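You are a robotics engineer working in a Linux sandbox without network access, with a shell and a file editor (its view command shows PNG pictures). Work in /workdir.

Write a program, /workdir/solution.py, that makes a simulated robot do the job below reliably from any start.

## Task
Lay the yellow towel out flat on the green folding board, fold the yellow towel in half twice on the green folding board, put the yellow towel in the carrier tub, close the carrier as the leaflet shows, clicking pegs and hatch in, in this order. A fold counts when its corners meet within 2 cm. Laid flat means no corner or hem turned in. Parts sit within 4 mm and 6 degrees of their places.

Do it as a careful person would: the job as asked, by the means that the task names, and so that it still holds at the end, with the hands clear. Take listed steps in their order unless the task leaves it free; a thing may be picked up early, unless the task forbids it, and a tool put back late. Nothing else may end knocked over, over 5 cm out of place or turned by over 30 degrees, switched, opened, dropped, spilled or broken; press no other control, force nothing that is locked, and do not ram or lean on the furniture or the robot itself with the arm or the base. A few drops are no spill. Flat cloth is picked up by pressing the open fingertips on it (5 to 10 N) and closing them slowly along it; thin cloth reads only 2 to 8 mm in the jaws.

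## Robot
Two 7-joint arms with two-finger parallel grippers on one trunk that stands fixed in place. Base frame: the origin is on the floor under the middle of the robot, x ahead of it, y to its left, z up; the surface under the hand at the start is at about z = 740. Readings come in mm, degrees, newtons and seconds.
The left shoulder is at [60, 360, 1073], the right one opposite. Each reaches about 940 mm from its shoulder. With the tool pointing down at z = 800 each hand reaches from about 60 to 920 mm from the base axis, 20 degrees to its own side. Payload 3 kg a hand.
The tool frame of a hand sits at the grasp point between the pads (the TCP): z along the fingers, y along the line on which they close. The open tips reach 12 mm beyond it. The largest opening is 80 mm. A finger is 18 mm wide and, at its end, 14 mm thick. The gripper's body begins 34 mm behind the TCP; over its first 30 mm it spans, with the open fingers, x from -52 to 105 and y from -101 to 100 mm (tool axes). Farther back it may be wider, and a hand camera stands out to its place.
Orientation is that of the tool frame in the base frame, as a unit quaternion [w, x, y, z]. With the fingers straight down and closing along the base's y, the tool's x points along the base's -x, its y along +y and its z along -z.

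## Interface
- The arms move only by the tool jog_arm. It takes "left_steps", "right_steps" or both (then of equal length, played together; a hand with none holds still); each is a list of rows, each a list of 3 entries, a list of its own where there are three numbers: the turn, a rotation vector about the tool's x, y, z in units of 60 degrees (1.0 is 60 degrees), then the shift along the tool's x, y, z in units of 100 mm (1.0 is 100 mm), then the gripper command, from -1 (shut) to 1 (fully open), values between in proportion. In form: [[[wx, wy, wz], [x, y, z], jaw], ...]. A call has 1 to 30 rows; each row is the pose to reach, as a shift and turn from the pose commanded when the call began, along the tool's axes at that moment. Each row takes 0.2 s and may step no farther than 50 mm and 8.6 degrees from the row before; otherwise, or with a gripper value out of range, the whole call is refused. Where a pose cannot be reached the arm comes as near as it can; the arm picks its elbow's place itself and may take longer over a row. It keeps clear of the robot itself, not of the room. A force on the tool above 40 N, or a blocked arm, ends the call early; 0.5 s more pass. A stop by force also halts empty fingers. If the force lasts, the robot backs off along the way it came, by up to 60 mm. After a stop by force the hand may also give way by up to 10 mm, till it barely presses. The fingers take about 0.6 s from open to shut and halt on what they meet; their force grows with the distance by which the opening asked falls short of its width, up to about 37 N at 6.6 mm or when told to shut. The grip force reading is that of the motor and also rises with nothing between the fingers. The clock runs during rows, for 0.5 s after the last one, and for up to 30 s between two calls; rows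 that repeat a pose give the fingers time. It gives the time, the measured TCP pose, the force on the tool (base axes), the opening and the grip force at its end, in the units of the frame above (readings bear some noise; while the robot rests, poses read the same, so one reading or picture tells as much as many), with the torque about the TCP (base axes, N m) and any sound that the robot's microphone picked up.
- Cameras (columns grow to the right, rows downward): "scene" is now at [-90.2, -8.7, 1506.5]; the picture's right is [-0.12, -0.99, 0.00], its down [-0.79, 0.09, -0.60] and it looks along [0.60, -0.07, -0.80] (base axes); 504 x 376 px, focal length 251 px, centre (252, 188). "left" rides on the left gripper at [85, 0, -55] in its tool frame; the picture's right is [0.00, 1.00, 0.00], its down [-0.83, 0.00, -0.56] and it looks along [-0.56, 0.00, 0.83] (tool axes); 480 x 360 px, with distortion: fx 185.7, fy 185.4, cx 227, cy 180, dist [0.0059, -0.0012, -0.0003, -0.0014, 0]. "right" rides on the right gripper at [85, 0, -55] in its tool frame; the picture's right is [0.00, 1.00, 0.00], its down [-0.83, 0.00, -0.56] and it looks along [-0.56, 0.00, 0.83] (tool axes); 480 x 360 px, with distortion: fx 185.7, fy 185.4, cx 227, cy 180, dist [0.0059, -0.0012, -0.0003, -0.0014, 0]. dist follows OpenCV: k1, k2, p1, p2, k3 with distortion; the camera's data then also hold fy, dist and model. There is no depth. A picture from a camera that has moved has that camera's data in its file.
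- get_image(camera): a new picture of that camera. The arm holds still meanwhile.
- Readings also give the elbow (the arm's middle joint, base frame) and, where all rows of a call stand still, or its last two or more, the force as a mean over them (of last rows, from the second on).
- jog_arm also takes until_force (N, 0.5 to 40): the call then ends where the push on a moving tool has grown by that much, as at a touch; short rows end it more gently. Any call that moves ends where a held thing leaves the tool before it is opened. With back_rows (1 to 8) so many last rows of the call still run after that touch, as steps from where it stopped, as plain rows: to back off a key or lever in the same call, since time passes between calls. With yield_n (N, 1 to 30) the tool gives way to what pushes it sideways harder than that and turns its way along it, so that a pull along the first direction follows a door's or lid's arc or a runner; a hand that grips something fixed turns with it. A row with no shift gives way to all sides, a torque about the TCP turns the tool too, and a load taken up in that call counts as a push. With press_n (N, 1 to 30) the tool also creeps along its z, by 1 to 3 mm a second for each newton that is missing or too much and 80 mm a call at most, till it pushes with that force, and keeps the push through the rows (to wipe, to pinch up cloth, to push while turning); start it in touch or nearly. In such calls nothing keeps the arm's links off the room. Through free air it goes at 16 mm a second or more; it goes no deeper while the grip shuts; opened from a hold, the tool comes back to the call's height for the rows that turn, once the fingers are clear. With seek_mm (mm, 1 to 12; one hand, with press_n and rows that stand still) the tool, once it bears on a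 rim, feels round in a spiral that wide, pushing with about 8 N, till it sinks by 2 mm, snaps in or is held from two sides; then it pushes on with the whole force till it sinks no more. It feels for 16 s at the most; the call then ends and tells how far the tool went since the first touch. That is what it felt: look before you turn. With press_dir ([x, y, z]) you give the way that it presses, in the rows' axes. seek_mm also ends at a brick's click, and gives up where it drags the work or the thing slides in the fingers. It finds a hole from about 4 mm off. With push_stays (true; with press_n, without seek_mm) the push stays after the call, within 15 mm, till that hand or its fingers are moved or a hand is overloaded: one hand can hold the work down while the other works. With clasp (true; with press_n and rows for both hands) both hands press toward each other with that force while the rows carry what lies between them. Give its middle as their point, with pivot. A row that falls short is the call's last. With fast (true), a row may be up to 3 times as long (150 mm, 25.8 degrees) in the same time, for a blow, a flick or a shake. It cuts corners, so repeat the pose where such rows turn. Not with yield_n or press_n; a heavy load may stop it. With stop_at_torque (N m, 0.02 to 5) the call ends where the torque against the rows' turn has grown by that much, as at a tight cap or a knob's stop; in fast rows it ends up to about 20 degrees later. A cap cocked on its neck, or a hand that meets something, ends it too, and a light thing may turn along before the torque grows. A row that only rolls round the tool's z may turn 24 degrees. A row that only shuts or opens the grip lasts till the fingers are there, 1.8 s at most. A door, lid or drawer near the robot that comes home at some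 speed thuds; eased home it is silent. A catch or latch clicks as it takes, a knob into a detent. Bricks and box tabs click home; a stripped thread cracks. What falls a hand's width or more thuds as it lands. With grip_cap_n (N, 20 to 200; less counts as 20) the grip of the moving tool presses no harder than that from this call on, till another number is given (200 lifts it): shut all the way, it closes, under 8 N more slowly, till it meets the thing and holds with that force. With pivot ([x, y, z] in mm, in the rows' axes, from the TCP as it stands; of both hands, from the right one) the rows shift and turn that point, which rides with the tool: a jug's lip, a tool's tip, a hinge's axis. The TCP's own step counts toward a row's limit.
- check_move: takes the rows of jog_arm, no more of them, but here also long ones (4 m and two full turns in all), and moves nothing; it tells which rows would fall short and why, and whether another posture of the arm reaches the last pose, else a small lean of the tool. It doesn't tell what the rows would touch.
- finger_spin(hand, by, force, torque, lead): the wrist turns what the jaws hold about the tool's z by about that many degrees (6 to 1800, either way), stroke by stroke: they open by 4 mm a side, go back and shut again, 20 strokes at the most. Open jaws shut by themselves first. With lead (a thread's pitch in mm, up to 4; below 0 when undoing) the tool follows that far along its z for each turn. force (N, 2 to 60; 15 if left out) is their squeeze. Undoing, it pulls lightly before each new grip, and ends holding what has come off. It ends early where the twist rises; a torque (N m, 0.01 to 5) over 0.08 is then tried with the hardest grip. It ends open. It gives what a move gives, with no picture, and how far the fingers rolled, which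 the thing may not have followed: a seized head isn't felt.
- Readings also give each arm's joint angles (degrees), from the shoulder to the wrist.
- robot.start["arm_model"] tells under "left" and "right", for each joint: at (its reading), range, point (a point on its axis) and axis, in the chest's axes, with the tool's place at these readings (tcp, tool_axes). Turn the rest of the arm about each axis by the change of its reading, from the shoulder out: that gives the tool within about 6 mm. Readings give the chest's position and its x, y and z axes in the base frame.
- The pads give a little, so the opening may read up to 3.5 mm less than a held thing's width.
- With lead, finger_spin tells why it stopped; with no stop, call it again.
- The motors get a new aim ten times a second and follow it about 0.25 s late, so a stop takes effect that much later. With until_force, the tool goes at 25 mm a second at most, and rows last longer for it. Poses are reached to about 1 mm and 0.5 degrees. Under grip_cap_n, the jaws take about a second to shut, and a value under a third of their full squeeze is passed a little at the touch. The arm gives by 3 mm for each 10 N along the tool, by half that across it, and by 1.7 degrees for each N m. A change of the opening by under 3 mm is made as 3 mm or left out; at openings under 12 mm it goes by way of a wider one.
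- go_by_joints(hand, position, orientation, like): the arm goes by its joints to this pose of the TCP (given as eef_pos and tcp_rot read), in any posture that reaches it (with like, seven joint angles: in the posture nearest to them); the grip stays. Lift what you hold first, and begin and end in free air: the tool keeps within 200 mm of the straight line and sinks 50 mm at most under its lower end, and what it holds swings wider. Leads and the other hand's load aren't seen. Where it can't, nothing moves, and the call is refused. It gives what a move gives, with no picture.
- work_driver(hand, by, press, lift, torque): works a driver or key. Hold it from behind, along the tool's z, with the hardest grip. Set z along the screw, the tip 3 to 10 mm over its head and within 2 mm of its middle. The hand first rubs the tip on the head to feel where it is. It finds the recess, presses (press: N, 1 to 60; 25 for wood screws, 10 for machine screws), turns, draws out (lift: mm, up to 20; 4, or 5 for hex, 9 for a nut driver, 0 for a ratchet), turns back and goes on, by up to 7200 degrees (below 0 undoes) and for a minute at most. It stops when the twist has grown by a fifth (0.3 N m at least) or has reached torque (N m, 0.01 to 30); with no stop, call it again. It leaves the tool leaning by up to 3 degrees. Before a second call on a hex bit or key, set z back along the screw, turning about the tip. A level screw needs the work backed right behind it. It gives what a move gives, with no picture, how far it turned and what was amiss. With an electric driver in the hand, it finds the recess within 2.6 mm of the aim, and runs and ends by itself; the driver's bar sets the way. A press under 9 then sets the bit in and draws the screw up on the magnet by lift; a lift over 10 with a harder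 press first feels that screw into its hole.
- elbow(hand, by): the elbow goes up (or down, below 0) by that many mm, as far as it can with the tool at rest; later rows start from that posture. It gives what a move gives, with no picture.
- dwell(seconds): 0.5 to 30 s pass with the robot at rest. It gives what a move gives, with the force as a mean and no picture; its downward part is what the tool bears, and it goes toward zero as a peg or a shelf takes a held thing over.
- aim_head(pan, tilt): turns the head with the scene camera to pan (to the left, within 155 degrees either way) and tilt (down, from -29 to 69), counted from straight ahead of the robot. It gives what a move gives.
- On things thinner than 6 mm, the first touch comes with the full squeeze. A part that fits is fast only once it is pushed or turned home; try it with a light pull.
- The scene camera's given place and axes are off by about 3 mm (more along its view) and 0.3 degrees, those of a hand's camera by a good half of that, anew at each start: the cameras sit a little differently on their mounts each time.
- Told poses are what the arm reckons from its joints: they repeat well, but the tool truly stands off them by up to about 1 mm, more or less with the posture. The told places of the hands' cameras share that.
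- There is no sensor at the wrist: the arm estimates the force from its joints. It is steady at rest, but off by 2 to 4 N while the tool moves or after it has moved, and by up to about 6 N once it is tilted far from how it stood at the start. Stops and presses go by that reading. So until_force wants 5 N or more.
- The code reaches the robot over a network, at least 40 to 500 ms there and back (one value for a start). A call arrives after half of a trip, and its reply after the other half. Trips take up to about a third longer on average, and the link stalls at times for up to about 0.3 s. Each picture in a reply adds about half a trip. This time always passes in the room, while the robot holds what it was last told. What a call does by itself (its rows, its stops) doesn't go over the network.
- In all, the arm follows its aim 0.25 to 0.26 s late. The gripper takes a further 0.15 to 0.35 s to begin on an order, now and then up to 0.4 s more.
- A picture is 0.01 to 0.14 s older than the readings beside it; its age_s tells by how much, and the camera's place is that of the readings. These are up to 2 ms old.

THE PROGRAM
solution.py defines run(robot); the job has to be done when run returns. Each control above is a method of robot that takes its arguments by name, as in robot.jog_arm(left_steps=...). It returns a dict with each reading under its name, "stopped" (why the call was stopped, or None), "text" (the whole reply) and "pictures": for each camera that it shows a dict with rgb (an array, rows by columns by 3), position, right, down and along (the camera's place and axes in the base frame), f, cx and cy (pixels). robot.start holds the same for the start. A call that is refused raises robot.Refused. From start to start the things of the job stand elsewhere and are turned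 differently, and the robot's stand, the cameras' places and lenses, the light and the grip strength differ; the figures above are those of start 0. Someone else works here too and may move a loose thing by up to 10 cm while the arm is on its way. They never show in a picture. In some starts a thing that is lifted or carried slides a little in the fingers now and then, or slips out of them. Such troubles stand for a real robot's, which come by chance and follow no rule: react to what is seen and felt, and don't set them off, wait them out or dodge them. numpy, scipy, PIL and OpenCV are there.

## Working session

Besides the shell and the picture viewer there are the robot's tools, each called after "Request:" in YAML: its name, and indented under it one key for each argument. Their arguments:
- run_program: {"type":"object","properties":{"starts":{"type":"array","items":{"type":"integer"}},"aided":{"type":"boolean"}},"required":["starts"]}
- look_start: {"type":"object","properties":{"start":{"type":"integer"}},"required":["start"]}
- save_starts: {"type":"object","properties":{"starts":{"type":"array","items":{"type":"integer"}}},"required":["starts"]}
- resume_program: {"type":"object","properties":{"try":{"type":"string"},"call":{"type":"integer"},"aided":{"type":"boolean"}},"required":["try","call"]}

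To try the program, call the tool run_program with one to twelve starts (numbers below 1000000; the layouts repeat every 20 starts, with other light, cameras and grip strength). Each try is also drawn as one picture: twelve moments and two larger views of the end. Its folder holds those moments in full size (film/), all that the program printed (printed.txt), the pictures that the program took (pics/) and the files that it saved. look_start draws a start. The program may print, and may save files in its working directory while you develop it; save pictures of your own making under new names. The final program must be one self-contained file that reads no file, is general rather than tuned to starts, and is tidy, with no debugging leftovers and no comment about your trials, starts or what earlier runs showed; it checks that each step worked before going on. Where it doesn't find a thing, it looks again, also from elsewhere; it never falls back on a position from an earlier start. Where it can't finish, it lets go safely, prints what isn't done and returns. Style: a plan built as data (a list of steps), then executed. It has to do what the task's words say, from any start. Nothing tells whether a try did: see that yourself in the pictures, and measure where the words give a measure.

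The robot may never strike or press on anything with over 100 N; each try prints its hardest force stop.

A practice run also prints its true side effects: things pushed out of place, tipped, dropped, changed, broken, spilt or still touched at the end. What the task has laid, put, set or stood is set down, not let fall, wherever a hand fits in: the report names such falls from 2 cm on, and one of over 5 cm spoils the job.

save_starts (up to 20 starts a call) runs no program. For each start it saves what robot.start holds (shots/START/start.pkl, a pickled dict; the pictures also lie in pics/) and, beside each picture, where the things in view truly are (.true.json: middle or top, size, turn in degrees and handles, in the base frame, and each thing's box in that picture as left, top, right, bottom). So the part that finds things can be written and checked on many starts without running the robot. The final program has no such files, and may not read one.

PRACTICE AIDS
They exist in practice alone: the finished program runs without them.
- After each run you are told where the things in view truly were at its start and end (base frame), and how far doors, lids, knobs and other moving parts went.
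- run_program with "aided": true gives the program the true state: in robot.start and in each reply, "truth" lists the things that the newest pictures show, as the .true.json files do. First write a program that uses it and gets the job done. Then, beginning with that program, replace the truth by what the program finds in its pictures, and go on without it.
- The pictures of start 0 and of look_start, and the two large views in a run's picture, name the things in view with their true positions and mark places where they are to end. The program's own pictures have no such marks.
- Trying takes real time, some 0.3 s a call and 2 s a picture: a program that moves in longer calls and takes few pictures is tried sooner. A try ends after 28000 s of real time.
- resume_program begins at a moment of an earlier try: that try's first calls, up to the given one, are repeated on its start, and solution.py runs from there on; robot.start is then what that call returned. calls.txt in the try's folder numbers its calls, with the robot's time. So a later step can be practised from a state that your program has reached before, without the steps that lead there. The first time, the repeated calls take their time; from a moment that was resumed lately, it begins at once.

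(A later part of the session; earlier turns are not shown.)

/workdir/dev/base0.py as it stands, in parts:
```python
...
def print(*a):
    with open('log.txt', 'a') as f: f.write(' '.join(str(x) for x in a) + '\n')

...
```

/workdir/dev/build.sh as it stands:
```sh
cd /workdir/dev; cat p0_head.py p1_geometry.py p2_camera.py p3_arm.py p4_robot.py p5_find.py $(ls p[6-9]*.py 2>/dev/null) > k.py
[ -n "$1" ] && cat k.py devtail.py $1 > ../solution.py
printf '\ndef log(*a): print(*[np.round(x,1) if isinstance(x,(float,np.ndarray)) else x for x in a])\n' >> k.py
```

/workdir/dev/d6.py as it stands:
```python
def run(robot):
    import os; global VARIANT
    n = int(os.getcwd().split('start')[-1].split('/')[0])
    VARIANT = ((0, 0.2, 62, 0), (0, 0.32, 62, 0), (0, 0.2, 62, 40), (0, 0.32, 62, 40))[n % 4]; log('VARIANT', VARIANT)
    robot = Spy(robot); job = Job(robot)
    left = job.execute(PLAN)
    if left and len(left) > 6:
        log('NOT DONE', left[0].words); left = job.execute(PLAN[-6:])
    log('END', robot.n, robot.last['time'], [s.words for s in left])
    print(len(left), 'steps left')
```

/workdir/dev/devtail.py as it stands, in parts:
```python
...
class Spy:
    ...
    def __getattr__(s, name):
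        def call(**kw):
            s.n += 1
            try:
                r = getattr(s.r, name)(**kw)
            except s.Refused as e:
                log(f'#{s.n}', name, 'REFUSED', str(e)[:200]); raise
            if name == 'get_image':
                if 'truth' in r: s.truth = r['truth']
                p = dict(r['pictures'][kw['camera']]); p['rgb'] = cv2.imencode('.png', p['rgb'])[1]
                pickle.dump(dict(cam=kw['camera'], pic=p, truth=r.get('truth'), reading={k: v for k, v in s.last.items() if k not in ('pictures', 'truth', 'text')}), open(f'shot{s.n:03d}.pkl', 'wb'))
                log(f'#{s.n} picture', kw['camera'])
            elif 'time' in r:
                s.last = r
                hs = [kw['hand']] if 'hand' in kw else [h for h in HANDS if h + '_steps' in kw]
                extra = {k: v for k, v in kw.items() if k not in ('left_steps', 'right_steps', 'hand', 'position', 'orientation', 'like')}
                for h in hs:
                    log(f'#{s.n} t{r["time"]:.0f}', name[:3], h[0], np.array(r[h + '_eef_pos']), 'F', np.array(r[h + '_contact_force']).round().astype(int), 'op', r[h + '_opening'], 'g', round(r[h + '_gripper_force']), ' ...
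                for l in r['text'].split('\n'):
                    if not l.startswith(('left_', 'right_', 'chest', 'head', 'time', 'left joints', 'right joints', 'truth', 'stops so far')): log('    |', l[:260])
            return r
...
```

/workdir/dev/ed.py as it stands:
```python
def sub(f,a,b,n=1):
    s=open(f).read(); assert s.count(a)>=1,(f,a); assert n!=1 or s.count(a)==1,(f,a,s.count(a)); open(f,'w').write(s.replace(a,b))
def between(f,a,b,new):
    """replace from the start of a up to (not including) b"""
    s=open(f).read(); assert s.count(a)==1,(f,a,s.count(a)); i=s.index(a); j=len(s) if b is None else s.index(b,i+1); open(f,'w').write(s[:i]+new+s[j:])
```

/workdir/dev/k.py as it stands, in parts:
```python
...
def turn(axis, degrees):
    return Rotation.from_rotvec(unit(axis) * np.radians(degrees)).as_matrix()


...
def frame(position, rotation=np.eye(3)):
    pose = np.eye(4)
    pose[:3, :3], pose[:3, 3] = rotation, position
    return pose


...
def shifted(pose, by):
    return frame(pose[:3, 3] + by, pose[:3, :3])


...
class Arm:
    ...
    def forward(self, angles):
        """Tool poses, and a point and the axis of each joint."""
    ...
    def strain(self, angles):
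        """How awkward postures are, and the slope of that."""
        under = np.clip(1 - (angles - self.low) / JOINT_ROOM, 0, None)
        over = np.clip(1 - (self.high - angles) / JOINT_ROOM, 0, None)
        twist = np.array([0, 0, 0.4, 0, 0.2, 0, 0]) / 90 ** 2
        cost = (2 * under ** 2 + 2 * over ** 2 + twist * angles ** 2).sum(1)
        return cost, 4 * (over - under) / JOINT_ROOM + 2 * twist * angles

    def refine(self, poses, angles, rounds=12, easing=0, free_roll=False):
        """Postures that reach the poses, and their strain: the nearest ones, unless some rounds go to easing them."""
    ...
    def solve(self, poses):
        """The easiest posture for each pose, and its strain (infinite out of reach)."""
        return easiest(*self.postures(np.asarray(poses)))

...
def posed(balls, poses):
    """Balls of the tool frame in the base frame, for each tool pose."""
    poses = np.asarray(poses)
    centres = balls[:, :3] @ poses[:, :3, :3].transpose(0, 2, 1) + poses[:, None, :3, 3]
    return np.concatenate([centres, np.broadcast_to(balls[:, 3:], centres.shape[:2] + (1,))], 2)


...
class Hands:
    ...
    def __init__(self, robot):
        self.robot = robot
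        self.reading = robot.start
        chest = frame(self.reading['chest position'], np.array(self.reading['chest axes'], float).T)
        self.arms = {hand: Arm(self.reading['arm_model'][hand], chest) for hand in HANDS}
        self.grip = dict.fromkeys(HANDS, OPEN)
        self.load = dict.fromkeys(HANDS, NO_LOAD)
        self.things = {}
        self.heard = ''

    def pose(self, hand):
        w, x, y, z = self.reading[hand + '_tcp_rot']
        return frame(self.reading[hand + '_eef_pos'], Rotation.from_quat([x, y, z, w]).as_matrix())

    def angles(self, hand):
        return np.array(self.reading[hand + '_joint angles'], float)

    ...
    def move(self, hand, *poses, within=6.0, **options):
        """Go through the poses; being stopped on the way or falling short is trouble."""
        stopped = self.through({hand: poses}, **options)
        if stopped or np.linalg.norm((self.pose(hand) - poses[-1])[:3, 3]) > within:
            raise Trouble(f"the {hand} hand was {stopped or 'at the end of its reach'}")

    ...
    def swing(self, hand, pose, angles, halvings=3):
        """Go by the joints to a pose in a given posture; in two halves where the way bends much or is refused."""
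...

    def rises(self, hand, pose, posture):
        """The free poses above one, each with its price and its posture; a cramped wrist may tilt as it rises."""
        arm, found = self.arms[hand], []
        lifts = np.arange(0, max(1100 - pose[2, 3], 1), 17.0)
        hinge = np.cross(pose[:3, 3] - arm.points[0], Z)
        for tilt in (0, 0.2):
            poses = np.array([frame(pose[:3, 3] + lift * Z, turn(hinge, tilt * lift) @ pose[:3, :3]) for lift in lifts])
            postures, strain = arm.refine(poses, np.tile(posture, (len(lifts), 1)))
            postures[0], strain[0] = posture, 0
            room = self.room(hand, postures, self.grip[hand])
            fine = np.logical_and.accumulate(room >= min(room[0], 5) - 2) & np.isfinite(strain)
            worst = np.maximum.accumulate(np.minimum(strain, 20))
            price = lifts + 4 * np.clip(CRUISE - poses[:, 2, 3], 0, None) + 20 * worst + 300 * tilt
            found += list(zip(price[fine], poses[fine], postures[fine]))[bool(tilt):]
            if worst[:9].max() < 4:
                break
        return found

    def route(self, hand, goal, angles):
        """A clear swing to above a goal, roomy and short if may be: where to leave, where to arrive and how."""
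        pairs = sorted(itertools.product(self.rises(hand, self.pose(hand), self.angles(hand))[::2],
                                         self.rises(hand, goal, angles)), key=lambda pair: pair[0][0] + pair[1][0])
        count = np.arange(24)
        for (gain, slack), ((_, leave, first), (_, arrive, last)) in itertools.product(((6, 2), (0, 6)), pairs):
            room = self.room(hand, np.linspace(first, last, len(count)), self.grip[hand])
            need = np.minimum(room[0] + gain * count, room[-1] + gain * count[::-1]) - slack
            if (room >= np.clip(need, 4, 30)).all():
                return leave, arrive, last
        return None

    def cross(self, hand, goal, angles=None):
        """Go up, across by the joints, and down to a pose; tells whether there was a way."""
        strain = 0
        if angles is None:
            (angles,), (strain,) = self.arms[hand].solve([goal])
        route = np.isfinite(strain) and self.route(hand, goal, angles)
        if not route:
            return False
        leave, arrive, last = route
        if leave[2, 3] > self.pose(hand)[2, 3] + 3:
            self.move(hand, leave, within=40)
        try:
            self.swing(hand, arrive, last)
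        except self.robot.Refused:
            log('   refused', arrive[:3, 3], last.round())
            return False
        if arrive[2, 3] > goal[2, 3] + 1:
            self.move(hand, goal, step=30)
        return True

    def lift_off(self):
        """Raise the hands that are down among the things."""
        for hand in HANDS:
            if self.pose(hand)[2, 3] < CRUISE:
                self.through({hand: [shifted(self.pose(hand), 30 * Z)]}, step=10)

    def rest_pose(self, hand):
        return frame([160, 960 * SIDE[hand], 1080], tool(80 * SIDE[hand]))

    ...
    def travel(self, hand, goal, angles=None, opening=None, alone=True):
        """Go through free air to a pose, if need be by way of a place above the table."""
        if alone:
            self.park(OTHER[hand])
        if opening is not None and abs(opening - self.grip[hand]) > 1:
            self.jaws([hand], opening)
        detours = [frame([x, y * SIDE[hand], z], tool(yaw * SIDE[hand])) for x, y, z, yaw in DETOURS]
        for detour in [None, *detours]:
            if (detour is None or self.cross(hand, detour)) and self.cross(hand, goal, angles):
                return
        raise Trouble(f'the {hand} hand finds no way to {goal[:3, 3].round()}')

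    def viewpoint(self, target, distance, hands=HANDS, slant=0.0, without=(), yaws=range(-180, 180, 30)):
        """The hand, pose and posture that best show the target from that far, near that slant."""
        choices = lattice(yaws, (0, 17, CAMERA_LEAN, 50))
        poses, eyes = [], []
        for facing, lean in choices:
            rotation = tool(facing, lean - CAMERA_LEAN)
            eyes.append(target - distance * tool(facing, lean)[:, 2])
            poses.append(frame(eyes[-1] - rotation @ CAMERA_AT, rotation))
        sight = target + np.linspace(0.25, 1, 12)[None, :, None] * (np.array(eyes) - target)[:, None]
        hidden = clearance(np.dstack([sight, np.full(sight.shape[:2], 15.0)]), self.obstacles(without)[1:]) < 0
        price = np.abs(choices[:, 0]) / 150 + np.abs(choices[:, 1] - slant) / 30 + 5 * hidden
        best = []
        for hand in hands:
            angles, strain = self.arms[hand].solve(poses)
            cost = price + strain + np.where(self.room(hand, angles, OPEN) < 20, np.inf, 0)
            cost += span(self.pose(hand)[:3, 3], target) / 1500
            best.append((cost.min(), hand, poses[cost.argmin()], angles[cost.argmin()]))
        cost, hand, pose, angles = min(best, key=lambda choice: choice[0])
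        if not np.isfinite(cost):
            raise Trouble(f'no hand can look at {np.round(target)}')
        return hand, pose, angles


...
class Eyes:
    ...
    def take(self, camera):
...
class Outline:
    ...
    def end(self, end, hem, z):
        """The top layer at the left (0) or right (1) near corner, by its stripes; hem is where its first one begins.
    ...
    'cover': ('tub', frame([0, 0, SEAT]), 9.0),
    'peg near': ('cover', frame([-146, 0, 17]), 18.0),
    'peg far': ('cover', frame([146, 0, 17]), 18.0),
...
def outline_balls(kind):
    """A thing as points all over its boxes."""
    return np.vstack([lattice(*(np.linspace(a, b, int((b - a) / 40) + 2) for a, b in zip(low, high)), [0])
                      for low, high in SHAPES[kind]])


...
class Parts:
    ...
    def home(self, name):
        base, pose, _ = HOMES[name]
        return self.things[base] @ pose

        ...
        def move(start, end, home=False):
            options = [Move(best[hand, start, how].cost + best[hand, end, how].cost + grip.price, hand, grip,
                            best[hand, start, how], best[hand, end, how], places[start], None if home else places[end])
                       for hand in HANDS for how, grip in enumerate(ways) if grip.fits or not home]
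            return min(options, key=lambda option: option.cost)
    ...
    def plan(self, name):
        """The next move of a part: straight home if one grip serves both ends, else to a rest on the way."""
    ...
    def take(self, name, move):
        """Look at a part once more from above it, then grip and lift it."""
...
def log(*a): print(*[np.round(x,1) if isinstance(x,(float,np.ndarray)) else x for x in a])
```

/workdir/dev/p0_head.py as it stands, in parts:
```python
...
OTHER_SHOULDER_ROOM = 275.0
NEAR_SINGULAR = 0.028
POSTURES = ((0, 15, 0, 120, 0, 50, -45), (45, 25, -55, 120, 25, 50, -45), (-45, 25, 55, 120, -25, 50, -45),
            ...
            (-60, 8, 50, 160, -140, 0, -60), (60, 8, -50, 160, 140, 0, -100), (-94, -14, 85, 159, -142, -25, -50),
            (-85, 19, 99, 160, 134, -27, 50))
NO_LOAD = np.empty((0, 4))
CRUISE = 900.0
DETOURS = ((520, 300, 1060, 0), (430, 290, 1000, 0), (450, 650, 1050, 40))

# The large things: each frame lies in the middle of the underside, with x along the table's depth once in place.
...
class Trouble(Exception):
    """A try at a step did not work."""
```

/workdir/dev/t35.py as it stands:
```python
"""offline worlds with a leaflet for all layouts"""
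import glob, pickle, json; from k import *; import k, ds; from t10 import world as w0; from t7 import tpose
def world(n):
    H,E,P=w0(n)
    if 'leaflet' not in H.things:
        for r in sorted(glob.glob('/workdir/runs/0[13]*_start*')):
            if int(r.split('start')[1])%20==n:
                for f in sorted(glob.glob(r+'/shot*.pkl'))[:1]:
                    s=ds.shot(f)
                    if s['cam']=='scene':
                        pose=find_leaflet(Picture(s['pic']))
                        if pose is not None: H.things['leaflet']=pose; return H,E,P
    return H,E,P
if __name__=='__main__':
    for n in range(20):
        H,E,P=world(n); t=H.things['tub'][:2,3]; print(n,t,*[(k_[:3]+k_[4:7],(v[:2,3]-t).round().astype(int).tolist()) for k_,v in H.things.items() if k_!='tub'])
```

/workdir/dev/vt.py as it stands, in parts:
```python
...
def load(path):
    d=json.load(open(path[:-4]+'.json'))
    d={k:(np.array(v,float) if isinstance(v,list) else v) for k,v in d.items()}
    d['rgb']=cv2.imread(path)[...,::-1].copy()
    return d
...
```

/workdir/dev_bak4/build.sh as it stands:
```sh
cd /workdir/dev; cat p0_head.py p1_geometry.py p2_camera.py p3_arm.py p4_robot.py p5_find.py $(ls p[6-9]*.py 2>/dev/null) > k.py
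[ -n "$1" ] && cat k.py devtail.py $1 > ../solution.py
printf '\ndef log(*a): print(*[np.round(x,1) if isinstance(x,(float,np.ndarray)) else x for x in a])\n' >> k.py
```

```bash
cd /workdir/dev && python3 - <<'E'
from ed import *
between('p4_robot.py','    def rises(','    def lift_off(','''    def rises(self, hand, pose, posture):
        """The free poses above one, each with its price and its posture; a cramped wrist may tilt as it rises."""
        arm, found = self.arms[hand], []
        hinge = np.cross(pose[:3, 3] - arm.points[0], Z)
        least = min(self.room(hand, posture[None], self.grip[hand])[0], 5) - 2
        for tilt in (0, 0.2):
            above, angles, worst = pose, posture[None], 0.0
            for lift in np.arange(0, max(1100 - pose[2, 3], 1), 17.0):
                if lift:
                    above = frame(pose[:3, 3] + lift * Z, turn(hinge, tilt * lift) @ pose[:3, :3])
                    angles, (strain,) = arm.refine(above[None], angles, 6)
                    worst = max(worst, min(strain, 20))
                    if worst > 6 and lift > 35 or self.room(hand, angles, self.grip[hand])[0] < least:
                        break
                if lift or not tilt:
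                    found.append((lift + 4 * max(CRUISE - above[2, 3], 0) + 20 * worst + 300 * tilt, above, angles[0]))
            if lift > 120:
                break
        return found

    def route(self, hand, goal, angles, scatter):
        """A clear swing to above a goal, roomy and short if may be: where to leave, a posture on the way, where to arrive.

        The posture on the way is picked from some that scatter by so many degrees about the direct swing.
        """
        arm, count = self.arms[hand], np.arange(25)
        pairs = sorted(itertools.product(self.rises(hand, self.pose(hand), self.angles(hand))[::2],
                                         self.rises(hand, goal, angles)), key=lambda pair: pair[0][0] + pair[1][0])
        offsets = self.chance.normal(0, scatter, (150 if scatter else 1, 7))
        offsets = offsets[np.linalg.norm(offsets, axis=1).argsort()]
        shares = self.chance.uniform(0.15, 0.85, (len(offsets), 1)) if scatter else 0.5
        for (gain, slack), (leave, arrive) in itertools.product(((6, 2), (0, 6)), pairs[:4] if scatter else pairs):
            first, last = leave[2], arrive[2]
            vias = np.clip(first + shares * (last - first) + offsets, arm.low + 3, arm.high - 3) if scatter else (first + last)[None] / 2
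            paths = np.concatenate([np.linspace(first, vias, 13, axis=1), np.linspace(vias, last, 13, axis=1)[:, 1:]], 1)
            room = self.room(hand, paths.reshape(-1, 7), self.grip[hand]).reshape(len(vias), -1)
            need = np.minimum(room[:, :1] + gain * count, room[:, -1:] + gain * count[::-1]) - slack
            fine = (room >= np.clip(need, 4, 30)).all(1)
            if scatter:
                fine &= arm.forward(vias)[0][:, 0, 3] > 330
            if fine.any():
                return leave[1], vias[fine][0], arrive[1], last
        return None

    def cross(self, hand, goal, angles, scatter):
        """Go up, across by the joints, and down to a pose; tells whether there was a way."""
        route = self.route(hand, goal, angles, scatter)
        if not route:
            return False
        leave, via, arrive, last = route
        if leave[2, 3] > self.pose(hand)[2, 3] + 3:
            self.move(hand, leave, within=40)
        try:
            if scatter:
                log('   via', via.round())
                self.swing(hand, self.arms[hand].forward(via[None])[0][0], via)
            self.swing(hand, arrive, last)
        except self.robot.Refused:
            log('   refused', arrive[:3, 3], last.round())
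            return False
        if arrive[2, 3] > goal[2, 3] + 1:
            self.move(hand, goal, step=30)
        return True

''')
between('p4_robot.py','        detours = [frame(','    def viewpoint(','''        if angles is None:
            angles = self.arms[hand].solve([goal])[0][0]
        if not any(self.cross(hand, goal, angles, scatter) for scatter in (0, 15, 25, 0, 25, 35, 35)):
            raise Trouble(f'the {hand} hand finds no way to {goal[:3, 3].round()}')

''')
sub('p4_robot.py',"        self.heard = ''\n","        self.heard = ''\n        self.chance = np.random.default_rng(0)\n")
sub('p0_head.py',"DETOURS = ((520, 300, 1060, 0), (430, 290, 1000, 0), (450, 650, 1050, 40))\n","")
sub('devtail.py',"log(f'#{s.n}', name, 'REFUSED', str(e)[:200]); raise","log(f'#{s.n}', name, 'REFUSED', str(e)[:200], np.round(kw.get('like', 0)).astype(int)); raise")
E
sh build.sh; cat > t65.py <<'E'
from t35 import *
import k, sys, time; k.log=lambda *a:None
def put(H,hand,q):
    T=H.arms[hand].forward(q[None])[0][0]; x,y,z,w=Rotation.from_matrix(T[:3,:3]).as_quat()
    H.reading=dict(H.reading,**{hand+'_eef_pos':T[:3,3],hand+'_tcp_rot':[w,x,y,z],hand+'_joint angles':q})
def go(H,hand,goal,q):
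    t=time.time()
    for sc in (0,15,25,25,35,35):
        r=H.route(hand,goal,q,sc)
        if r: return 'sc%d leave %d via %s z%d arrive %d %.1fs'%(sc,r[0][2,3],r[1].round().astype(int).tolist() if sc else '',H.arms[hand].forward(r[1][None])[0][0,2,3],r[2][2,3],time.time()-t)
    return 'FAIL %.1fs'%(time.time()-t)
for n in map(int,sys.argv[1:]):
    H,E,P=world(n); H.things['cover']=P.home('cover'); name='peg near'
    for leg in range(3):
        m=P.plan(name)
        if m.goal is None: break
        H.things[name]=m.goal
    del H.things[name]
    A=H.arms[m.hand]; q=m.take.angles[None]; q,_=A.refine(shifted(m.take.pose,45*Z)[None],q); put(H,m.hand,q[0]); H.grip[m.hand]=0
    H.load[m.hand]=posed(outline_balls('peg'),[np.linalg.inv(m.grip.pose)])[0]
    goal=shifted(m.put.pose,40*Z); qg=A.refine(goal[None],m.put.angles[None])[0][0]
    print(n,m.hand,'%.1f'%m.put.cost,qg.round().astype(int).tolist(),'in:',go(H,m.hand,goal,qg))
    H.load[m.hand]=NO_LOAD; H.things[name]=P.home(name); put(H,m.hand,m.put.angles); H.grip[m.hand]=80
    hand,pose,ang=H.viewpoint(H.things['cover'][:3,3]+73*Z,230,[m.hand],without=['cover'])
    print('      out:',go(H,m.hand,pose,ang),'| park:',go(H,m.hand,H.rest_pose(m.hand),A.solve([H.rest_pose(m.hand)])[0][0]))
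E
python3 t65.py 0 8 18 7 12 2 9 11
```

```text
0 left 4.7 [-88, -13, 84, 159, -144, -23, -37] in: sc15 leave 926 via [-43, 25, 29, 105, 7, 55, -121] z969 arrive 890 1.8s
      out: sc0 leave 896 via  z1018 arrive 1002 0.2s | park: sc0 leave 896 via  z1096 arrive 1080 0.1s
8 left 3.7 [-107, 13, 101, 160, 144, -21, 27] in: sc25 leave 926 via [-41, 27, 79, 68, 63, 23, -90] z1574 arrive 891 3.0s
      out: sc15 leave 896 via [-107, 29, 112, 135, 126, 1, 29] z1072 arrive 1002 1.7s | park: sc0 leave 896 via  z973 arrive 1097 0.1s
18 left 2.9 [-70, 13, 77, 152, 143, -23, 40] in: sc0 leave 994 via  z1016 arrive 942 0.2s
      out: sc0 leave 930 via  z974 arrive 1002 0.1s | park: sc0 leave 930 via  z994 arrive 1080 0.1s
7 left 1.6 [-66, 14, 63, 146, 143, -19, 29] in: sc0 leave 925 via  z1036 arrive 943 0.1s
      out: sc0 leave 931 via  z1044 arrive 1002 0.1s | park: sc0 leave 931 via  z1050 arrive 1080 0.1s
12 left 1.3 [-25, 9, 32, 144, 139, -10, 45] in: sc15 leave 926 via [-48, 4, 47, 85, 86, 45, -91] z1480 arrive 892 0.5s
      out: sc0 leave 898 via  z1098 arrive 1087 0.1s | park: sc0 leave 898 via  z1049 arrive 1080 0.1s
2 left 1.1 [-21, 10, -1, 143, -140, -12, -61] in: sc0 leave 1028 via  z964 arrive 909 0.2s
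      out: sc0 leave 898 via  z1087 arrive 1087 0.1s | park: sc0 leave 898 via  z1051 arrive 1080 0.1s
9 right 1.5 [27, 55, 56, 95, -65, 63, -73] in: sc0 leave 959 via  z942 arrive 977 0.1s
      out: sc0 leave 965 via  z946 arrive 1019 0.1s | park: sc0 leave 965 via  z948 arrive 1080 0.1s
11 right 1.0 [35, 63, 53, 76, -64, 67, -82] in: sc0 leave 993 via  z963 arrive 909 0.1s
      out: sc0 leave 999 via  z926 arrive 1019 0.1s | park: sc0 leave 965 via  z974 arrive 1080 0.1s
```

```bash
cd /workdir/dev && python3 - <<'E'
from ed import *
between('p4_robot.py','    def route(','    def cross(','''    def route(self, hand, goal, angles, scatter):
        """A clear swing to above a goal, roomy and short if may be: where to leave, a posture on the way, where to arrive.

        The posture on the way is picked from some that scatter by so many degrees about the direct swing.
        """
        arm, count = self.arms[hand], np.arange(25)
        pairs = sorted(itertools.product(self.rises(hand, self.pose(hand), self.angles(hand))[::2],
                                         self.rises(hand, goal, angles)), key=lambda pair: pair[0][0] + pair[1][0])
        for (gain, slack), (leave, arrive) in itertools.product(((6, 2), (0, 6)), pairs[:5] if scatter else pairs):
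            first, last = leave[2], arrive[2]
            vias = (first + last)[None] / 2
            if scatter:
                vias = first + self.chance.uniform(0.2, 1, (400, 1)) * (last - first) + self.chance.normal(0, scatter, (400, 7))
                places = arm.forward(vias)[0][:, :3, 3]
                detours = sum(np.linalg.norm(places - end[1][:3, 3], axis=1) for end in (leave, arrive))
                usable = (places[:, 0] > 300) & (np.abs(places[:, 2] - 1100) < 190) & (arm.strain(vias)[0] < 2.5)
                vias = vias[[number for number in detours.argsort() if usable[number]]]
            paths = np.concatenate([np.linspace(first, vias, 13, axis=1), np.linspace(vias, last, 13, axis=1)[:, 1:]], 1)
            room = self.room(hand, paths.reshape(-1, 7), self.grip[hand]).reshape(-1, len(count))
            need = np.minimum(room[:, :1] + gain * count, room[:, -1:] + gain * count[::-1]) - slack
            fine = (room >= np.clip(need, 4, 30)).all(1)
            if fine.any():
                return leave[1], vias[fine][0], arrive[1], last
        return None

''')
sub('p0_head.py','NEAR_SINGULAR = 0.028','NEAR_SINGULAR = 0.04')
sub('p0_head.py','(-85, 19, 99, 160, 134, -27, 50))','(-85, 19, 99, 160, 134, -27, 50), (-102, 68, 88, 154, -85, 68, -132))')
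E
sh build.sh; python3 t65.py 0 8 18 7 12 2 9 11
```

```text
0 left 5.3 [-88, -13, 84, 159, -144, -23, -37] in: sc15 leave 926 via [-52, 18, 33, 84, 12, 97, -135] z1164 arrive 890 1.8s
      out: sc0 leave 896 via  z1018 arrive 1002 0.1s | park: sc0 leave 896 via  z1096 arrive 1080 0.0s
8 left 4.7 [-107, 13, 101, 160, 144, -21, 27] in: sc15 leave 960 via [-111, 51, 68, 98, 102, 27, -45] z1077 arrive 891 4.1s
      out: sc15 leave 896 via [-75, 37, 102, 119, 107, -25, 31] z1118 arrive 1002 0.8s | park: sc0 leave 896 via  z973 arrive 1097 0.1s
18 left 3.3 [-70, 13, 77, 152, 143, -23, 40] in: sc0 leave 994 via  z1016 arrive 942 0.1s
      out: sc0 leave 930 via  z974 arrive 1002 0.1s | park: sc0 leave 930 via  z994 arrive 1080 0.1s
7 left 1.8 [-66, 14, 63, 146, 143, -19, 29] in: sc0 leave 925 via  z1036 arrive 943 0.1s
      out: sc0 leave 931 via  z1044 arrive 1002 0.1s | park: sc0 leave 931 via  z1050 arrive 1080 0.0s
12 left 1.8 [-103, 33, 82, 158, -98, 24, -114] in: sc15 leave 926 via [-113, 10, 91, 130, -12, 49, -148] z1002 arrive 943 1.5s
      out: sc15 leave 898 via [-80, 19, 103, 114, -57, 45, -119] z1195 arrive 1002 1.0s | park: sc0 leave 1068 via  z854 arrive 1080 0.1s
2 left 1.6 [-110, 36, 80, 157, -97, 23, -124] in: sc0 leave 1096 via  z955 arrive 1079 0.3s
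      out: sc15 leave 898 via [-102, 41, 96, 108, -46, 48, -77] z1184 arrive 1002 0.8s | park: sc15 leave 898 via [-112, 66, 93, 141, -82, 9, -88] z1111 arrive 1080 0.3s
9 right 1.4 [22, 64, 67, 94, -76, 71, -70] in: sc0 leave 1027 via  z955 arrive 909 0.1s
      out: sc0 leave 1033 via  z958 arrive 1002 0.1s | park: sc0 leave 999 via  z937 arrive 1080 0.1s
11 right 1.0 [31, 69, 63, 76, -74, 73, -80] in: sc0 leave 993 via  z974 arrive 926 0.1s
      out: sc0 leave 1033 via  z922 arrive 1019 0.2s | park: sc0 leave 965 via  z952 arrive 1080 0.1s
```

```bash
cd /workdir/dev; wc -l p*.py d6.py devtail.py; cat p0_head.py p1_geometry.py
```

```text
    76 p0_head.py
    85 p1_geometry.py
   219 p2_camera.py
   128 p3_arm.py
   246 p4_robot.py
   272 p5_find.py
   464 p6_towel.py
   354 p7_parts.py
    85 p8_plan.py
    10 d6.py
    56 devtail.py
  1995 total
"""Fold the towel twice, lay it in the tub and close the carrier as the leaflet shows.

Lengths are in mm, angles in degrees, forces in newtons; poses are 4 x 4 frames.
"""
import collections
import itertools

import cv2
import numpy as np
from scipy.optimize import least_squares, minimize
from scipy.spatial.transform import Rotation

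X, Y, Z = np.eye(3)
LEFT, RIGHT = HANDS = ('left', 'right')
SIDE = {LEFT: 1, RIGHT: -1}
OTHER = {LEFT: RIGHT, RIGHT: LEFT}

# The robot.
TIP = 12.0
OPEN = 80.0
CAMERA_AT = np.array([85.0, 0.0, -55.0])
CAMERA_LEAN = 34.2
PAD_MIDDLE = (0.4, 5.0, 1.9)
ELBOW_RANGE = (32.0, 166.0)
JOINT_ROOM = 22.0
OTHER_SHOULDER_ROOM = 275.0
NEAR_SINGULAR = 0.04
POSTURES = ((0, 15, 0, 120, 0, 50, -45), (45, 25, -55, 120, 25, 50, -45), (-45, 25, 55, 120, -25, 50, -45),
            (-45, 10, 55, 155, 140, -10, -130), (25, 10, -45, 158, -125, -10, 90), (-25, 75, 60, 55, -65, 75, -90),
            (-60, 8, 50, 160, -140, 0, -60), (60, 8, -50, 160, 140, 0, -100), (-94, -14, 85, 159, -142, -25, -50),
            (-85, 19, 99, 160, 134, -27, 50), (-102, 68, 88, 154, -85, 68, -132))
NO_LOAD = np.empty((0, 4))
CRUISE = 900.0

# The large things: each frame lies in the middle of the underside, with x along the table's depth once in place.
LARGE = ('board', 'tub', 'cover')
BLOCKS = ('peg-block', 'bottle-block')
TABLE = 740.0
BOARD_TOP = TABLE + 16
PLATE = 73.0
SEAT = 53.0
COVER_LEVELS = (TABLE, BOARD_TOP, TABLE + SEAT)
SHEET = (420.0, 300.0)
SHEET_LEAN = 28.0

# The small parts are turned bodies, as (z, radius); each frame lies in the middle of what the jaws take.
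PROFILES = {
    'peg': ((-26.5, 2.5), (-24.5, 4), (-8.5, 4), (-8.5, 10), (8.5, 10)),
    'hatch': ((-19.5, 23), (-12.7, 23), (-12.7, 28), (-9.7, 28), (-9.7, 10), (8, 10)),
    'bottle': ((-60, 3), (-43, 3), (-43, 13), (-32, 13), (-32, 17), (32, 17)),
}
RADII = {'peg': 10.0, 'hatch': 10.0, 'bottle': 17.0}

# Boxes that hold each thing, by two corners.
SHAPES = {
    'board': [((-150, -205, 0), (150, 205, 16))],
    'tub': [((-128, -98, 0), (128, 98, 62)), ((-159, -16, 38), (159, 16, 53))],
    'cover': [((-128, -98, 0), (128, 98, PLATE)), ((-132, -102, 0), (132, 102, 13)),
              ((-159, -16, 0), (159, 16, 8.5)), ((-7, -35, PLATE), (7, 35, 110))],
    'leaflet': [((0, -210, -45), (300, 210, 1)), ((140, -210, -90), (300, 210, 0))],
    'peg-block': [((-50, -28, 0), (50, 28, 22))],
    'bottle-block': [((-70, -32, 0), (70, 32, 22)), ((-52, -18, 0), (52, 18, 34))],
    'peg': [((-10, -10, -8.5), (10, 10, 8.5)), ((-4, -4, -26.5), (4, 4, 0))],
    'hatch': [((-26, -26, -19.5), (26, 26, -8)), ((-10, -10, -8), (10, 10, 8))],
    'bottle': [((-17, -17, -43), (17, 17, 32)), ((-4, -4, -60), (4, 4, 0))],
}

# Colours as log(red / green), log(blue / green) under white light.
COLOURS = {'red': (1.0, -0.7), 'blue': (-0.62, 0.33), 'lime': (-0.66, -0.72), 'green': (-0.39, -0.13),
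           'wood': (0.2, -0.42), 'yellow': (0.28, -1.2), 'pale': (-0.115, 0.07)}


class Trouble(Exception):
    """A try at a step did not work."""


# ---------------------------------------------------------------- geometry

def unit(vector):
    vector = np.asarray(vector, float)
    return vector / np.linalg.norm(vector, axis=-1, keepdims=True)


def turn(axis, degrees):
    return Rotation.from_rotvec(unit(axis) * np.radians(degrees)).as_matrix()


def heading(vector):
    return np.degrees(np.arctan2(vector[1], vector[0]))


def toward(degrees):
    return np.array([np.cos(np.radians(degrees)), np.sin(np.radians(degrees)), 0.0])


def wrap(degrees, period=360):
    return (degrees + period / 2) % period - period / 2


def at_height(point, z):
    return np.array([point[0], point[1], z], float)


def span(a, b):
    """Level distance between two points."""
    return float(np.hypot(a[0] - b[0], a[1] - b[1]))


def tool(yaw=0.0, pitch=0.0, roll=0.0):
    """Fingers down with the camera behind them, facing yaw; pitch points them forward."""
    return turn(Z, yaw) @ turn(Y, -pitch) @ turn(X, roll) @ np.diag([-1.0, 1.0, -1.0])


def frame(position, rotation=np.eye(3)):
    pose = np.eye(4)
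    pose[:3, :3], pose[:3, 3] = rotation, position
    return pose


def level(x, y, z, yaw):
    return frame([x, y, z], turn(Z, yaw))


def shifted(pose, by):
    return frame(pose[:3, 3] + by, pose[:3, :3])


def backed(pose, distance):
    return shifted(pose, -distance * pose[:3, 2])


def carry(pose, points):
    """Points of a frame, in the frame above it."""
    return np.asarray(points, float) @ pose[:3, :3].T + pose[:3, 3]


def rotation_vectors(matrices):
    """Axis times angle, in radians, for many rotations."""
    axes = (matrices - matrices.transpose(0, 2, 1))[:, [2, 0, 1], [1, 2, 0]]
    sines = np.linalg.norm(axes, axis=1) + 1e-12
    return axes * (np.arctan2(sines, np.trace(matrices, axis1=1, axis2=2) - 1) / sines)[:, None]


def angle_between(a, b):
    return np.degrees(Rotation.from_matrix(a[:3, :3].T @ b[:3, :3]).magnitude())


def blend(a, b, share):
    swing = Rotation.from_matrix(a[:3, :3].T @ b[:3, :3]).as_rotvec()
    return frame(a[:3, 3] + (b[:3, 3] - a[:3, 3]) * share,
                 a[:3, :3] @ Rotation.from_rotvec(swing * share).as_matrix())


def lattice(*values):
    return np.array(list(itertools.product(*values)), float)


def kind_of(name):
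    return name.split()[0]
```

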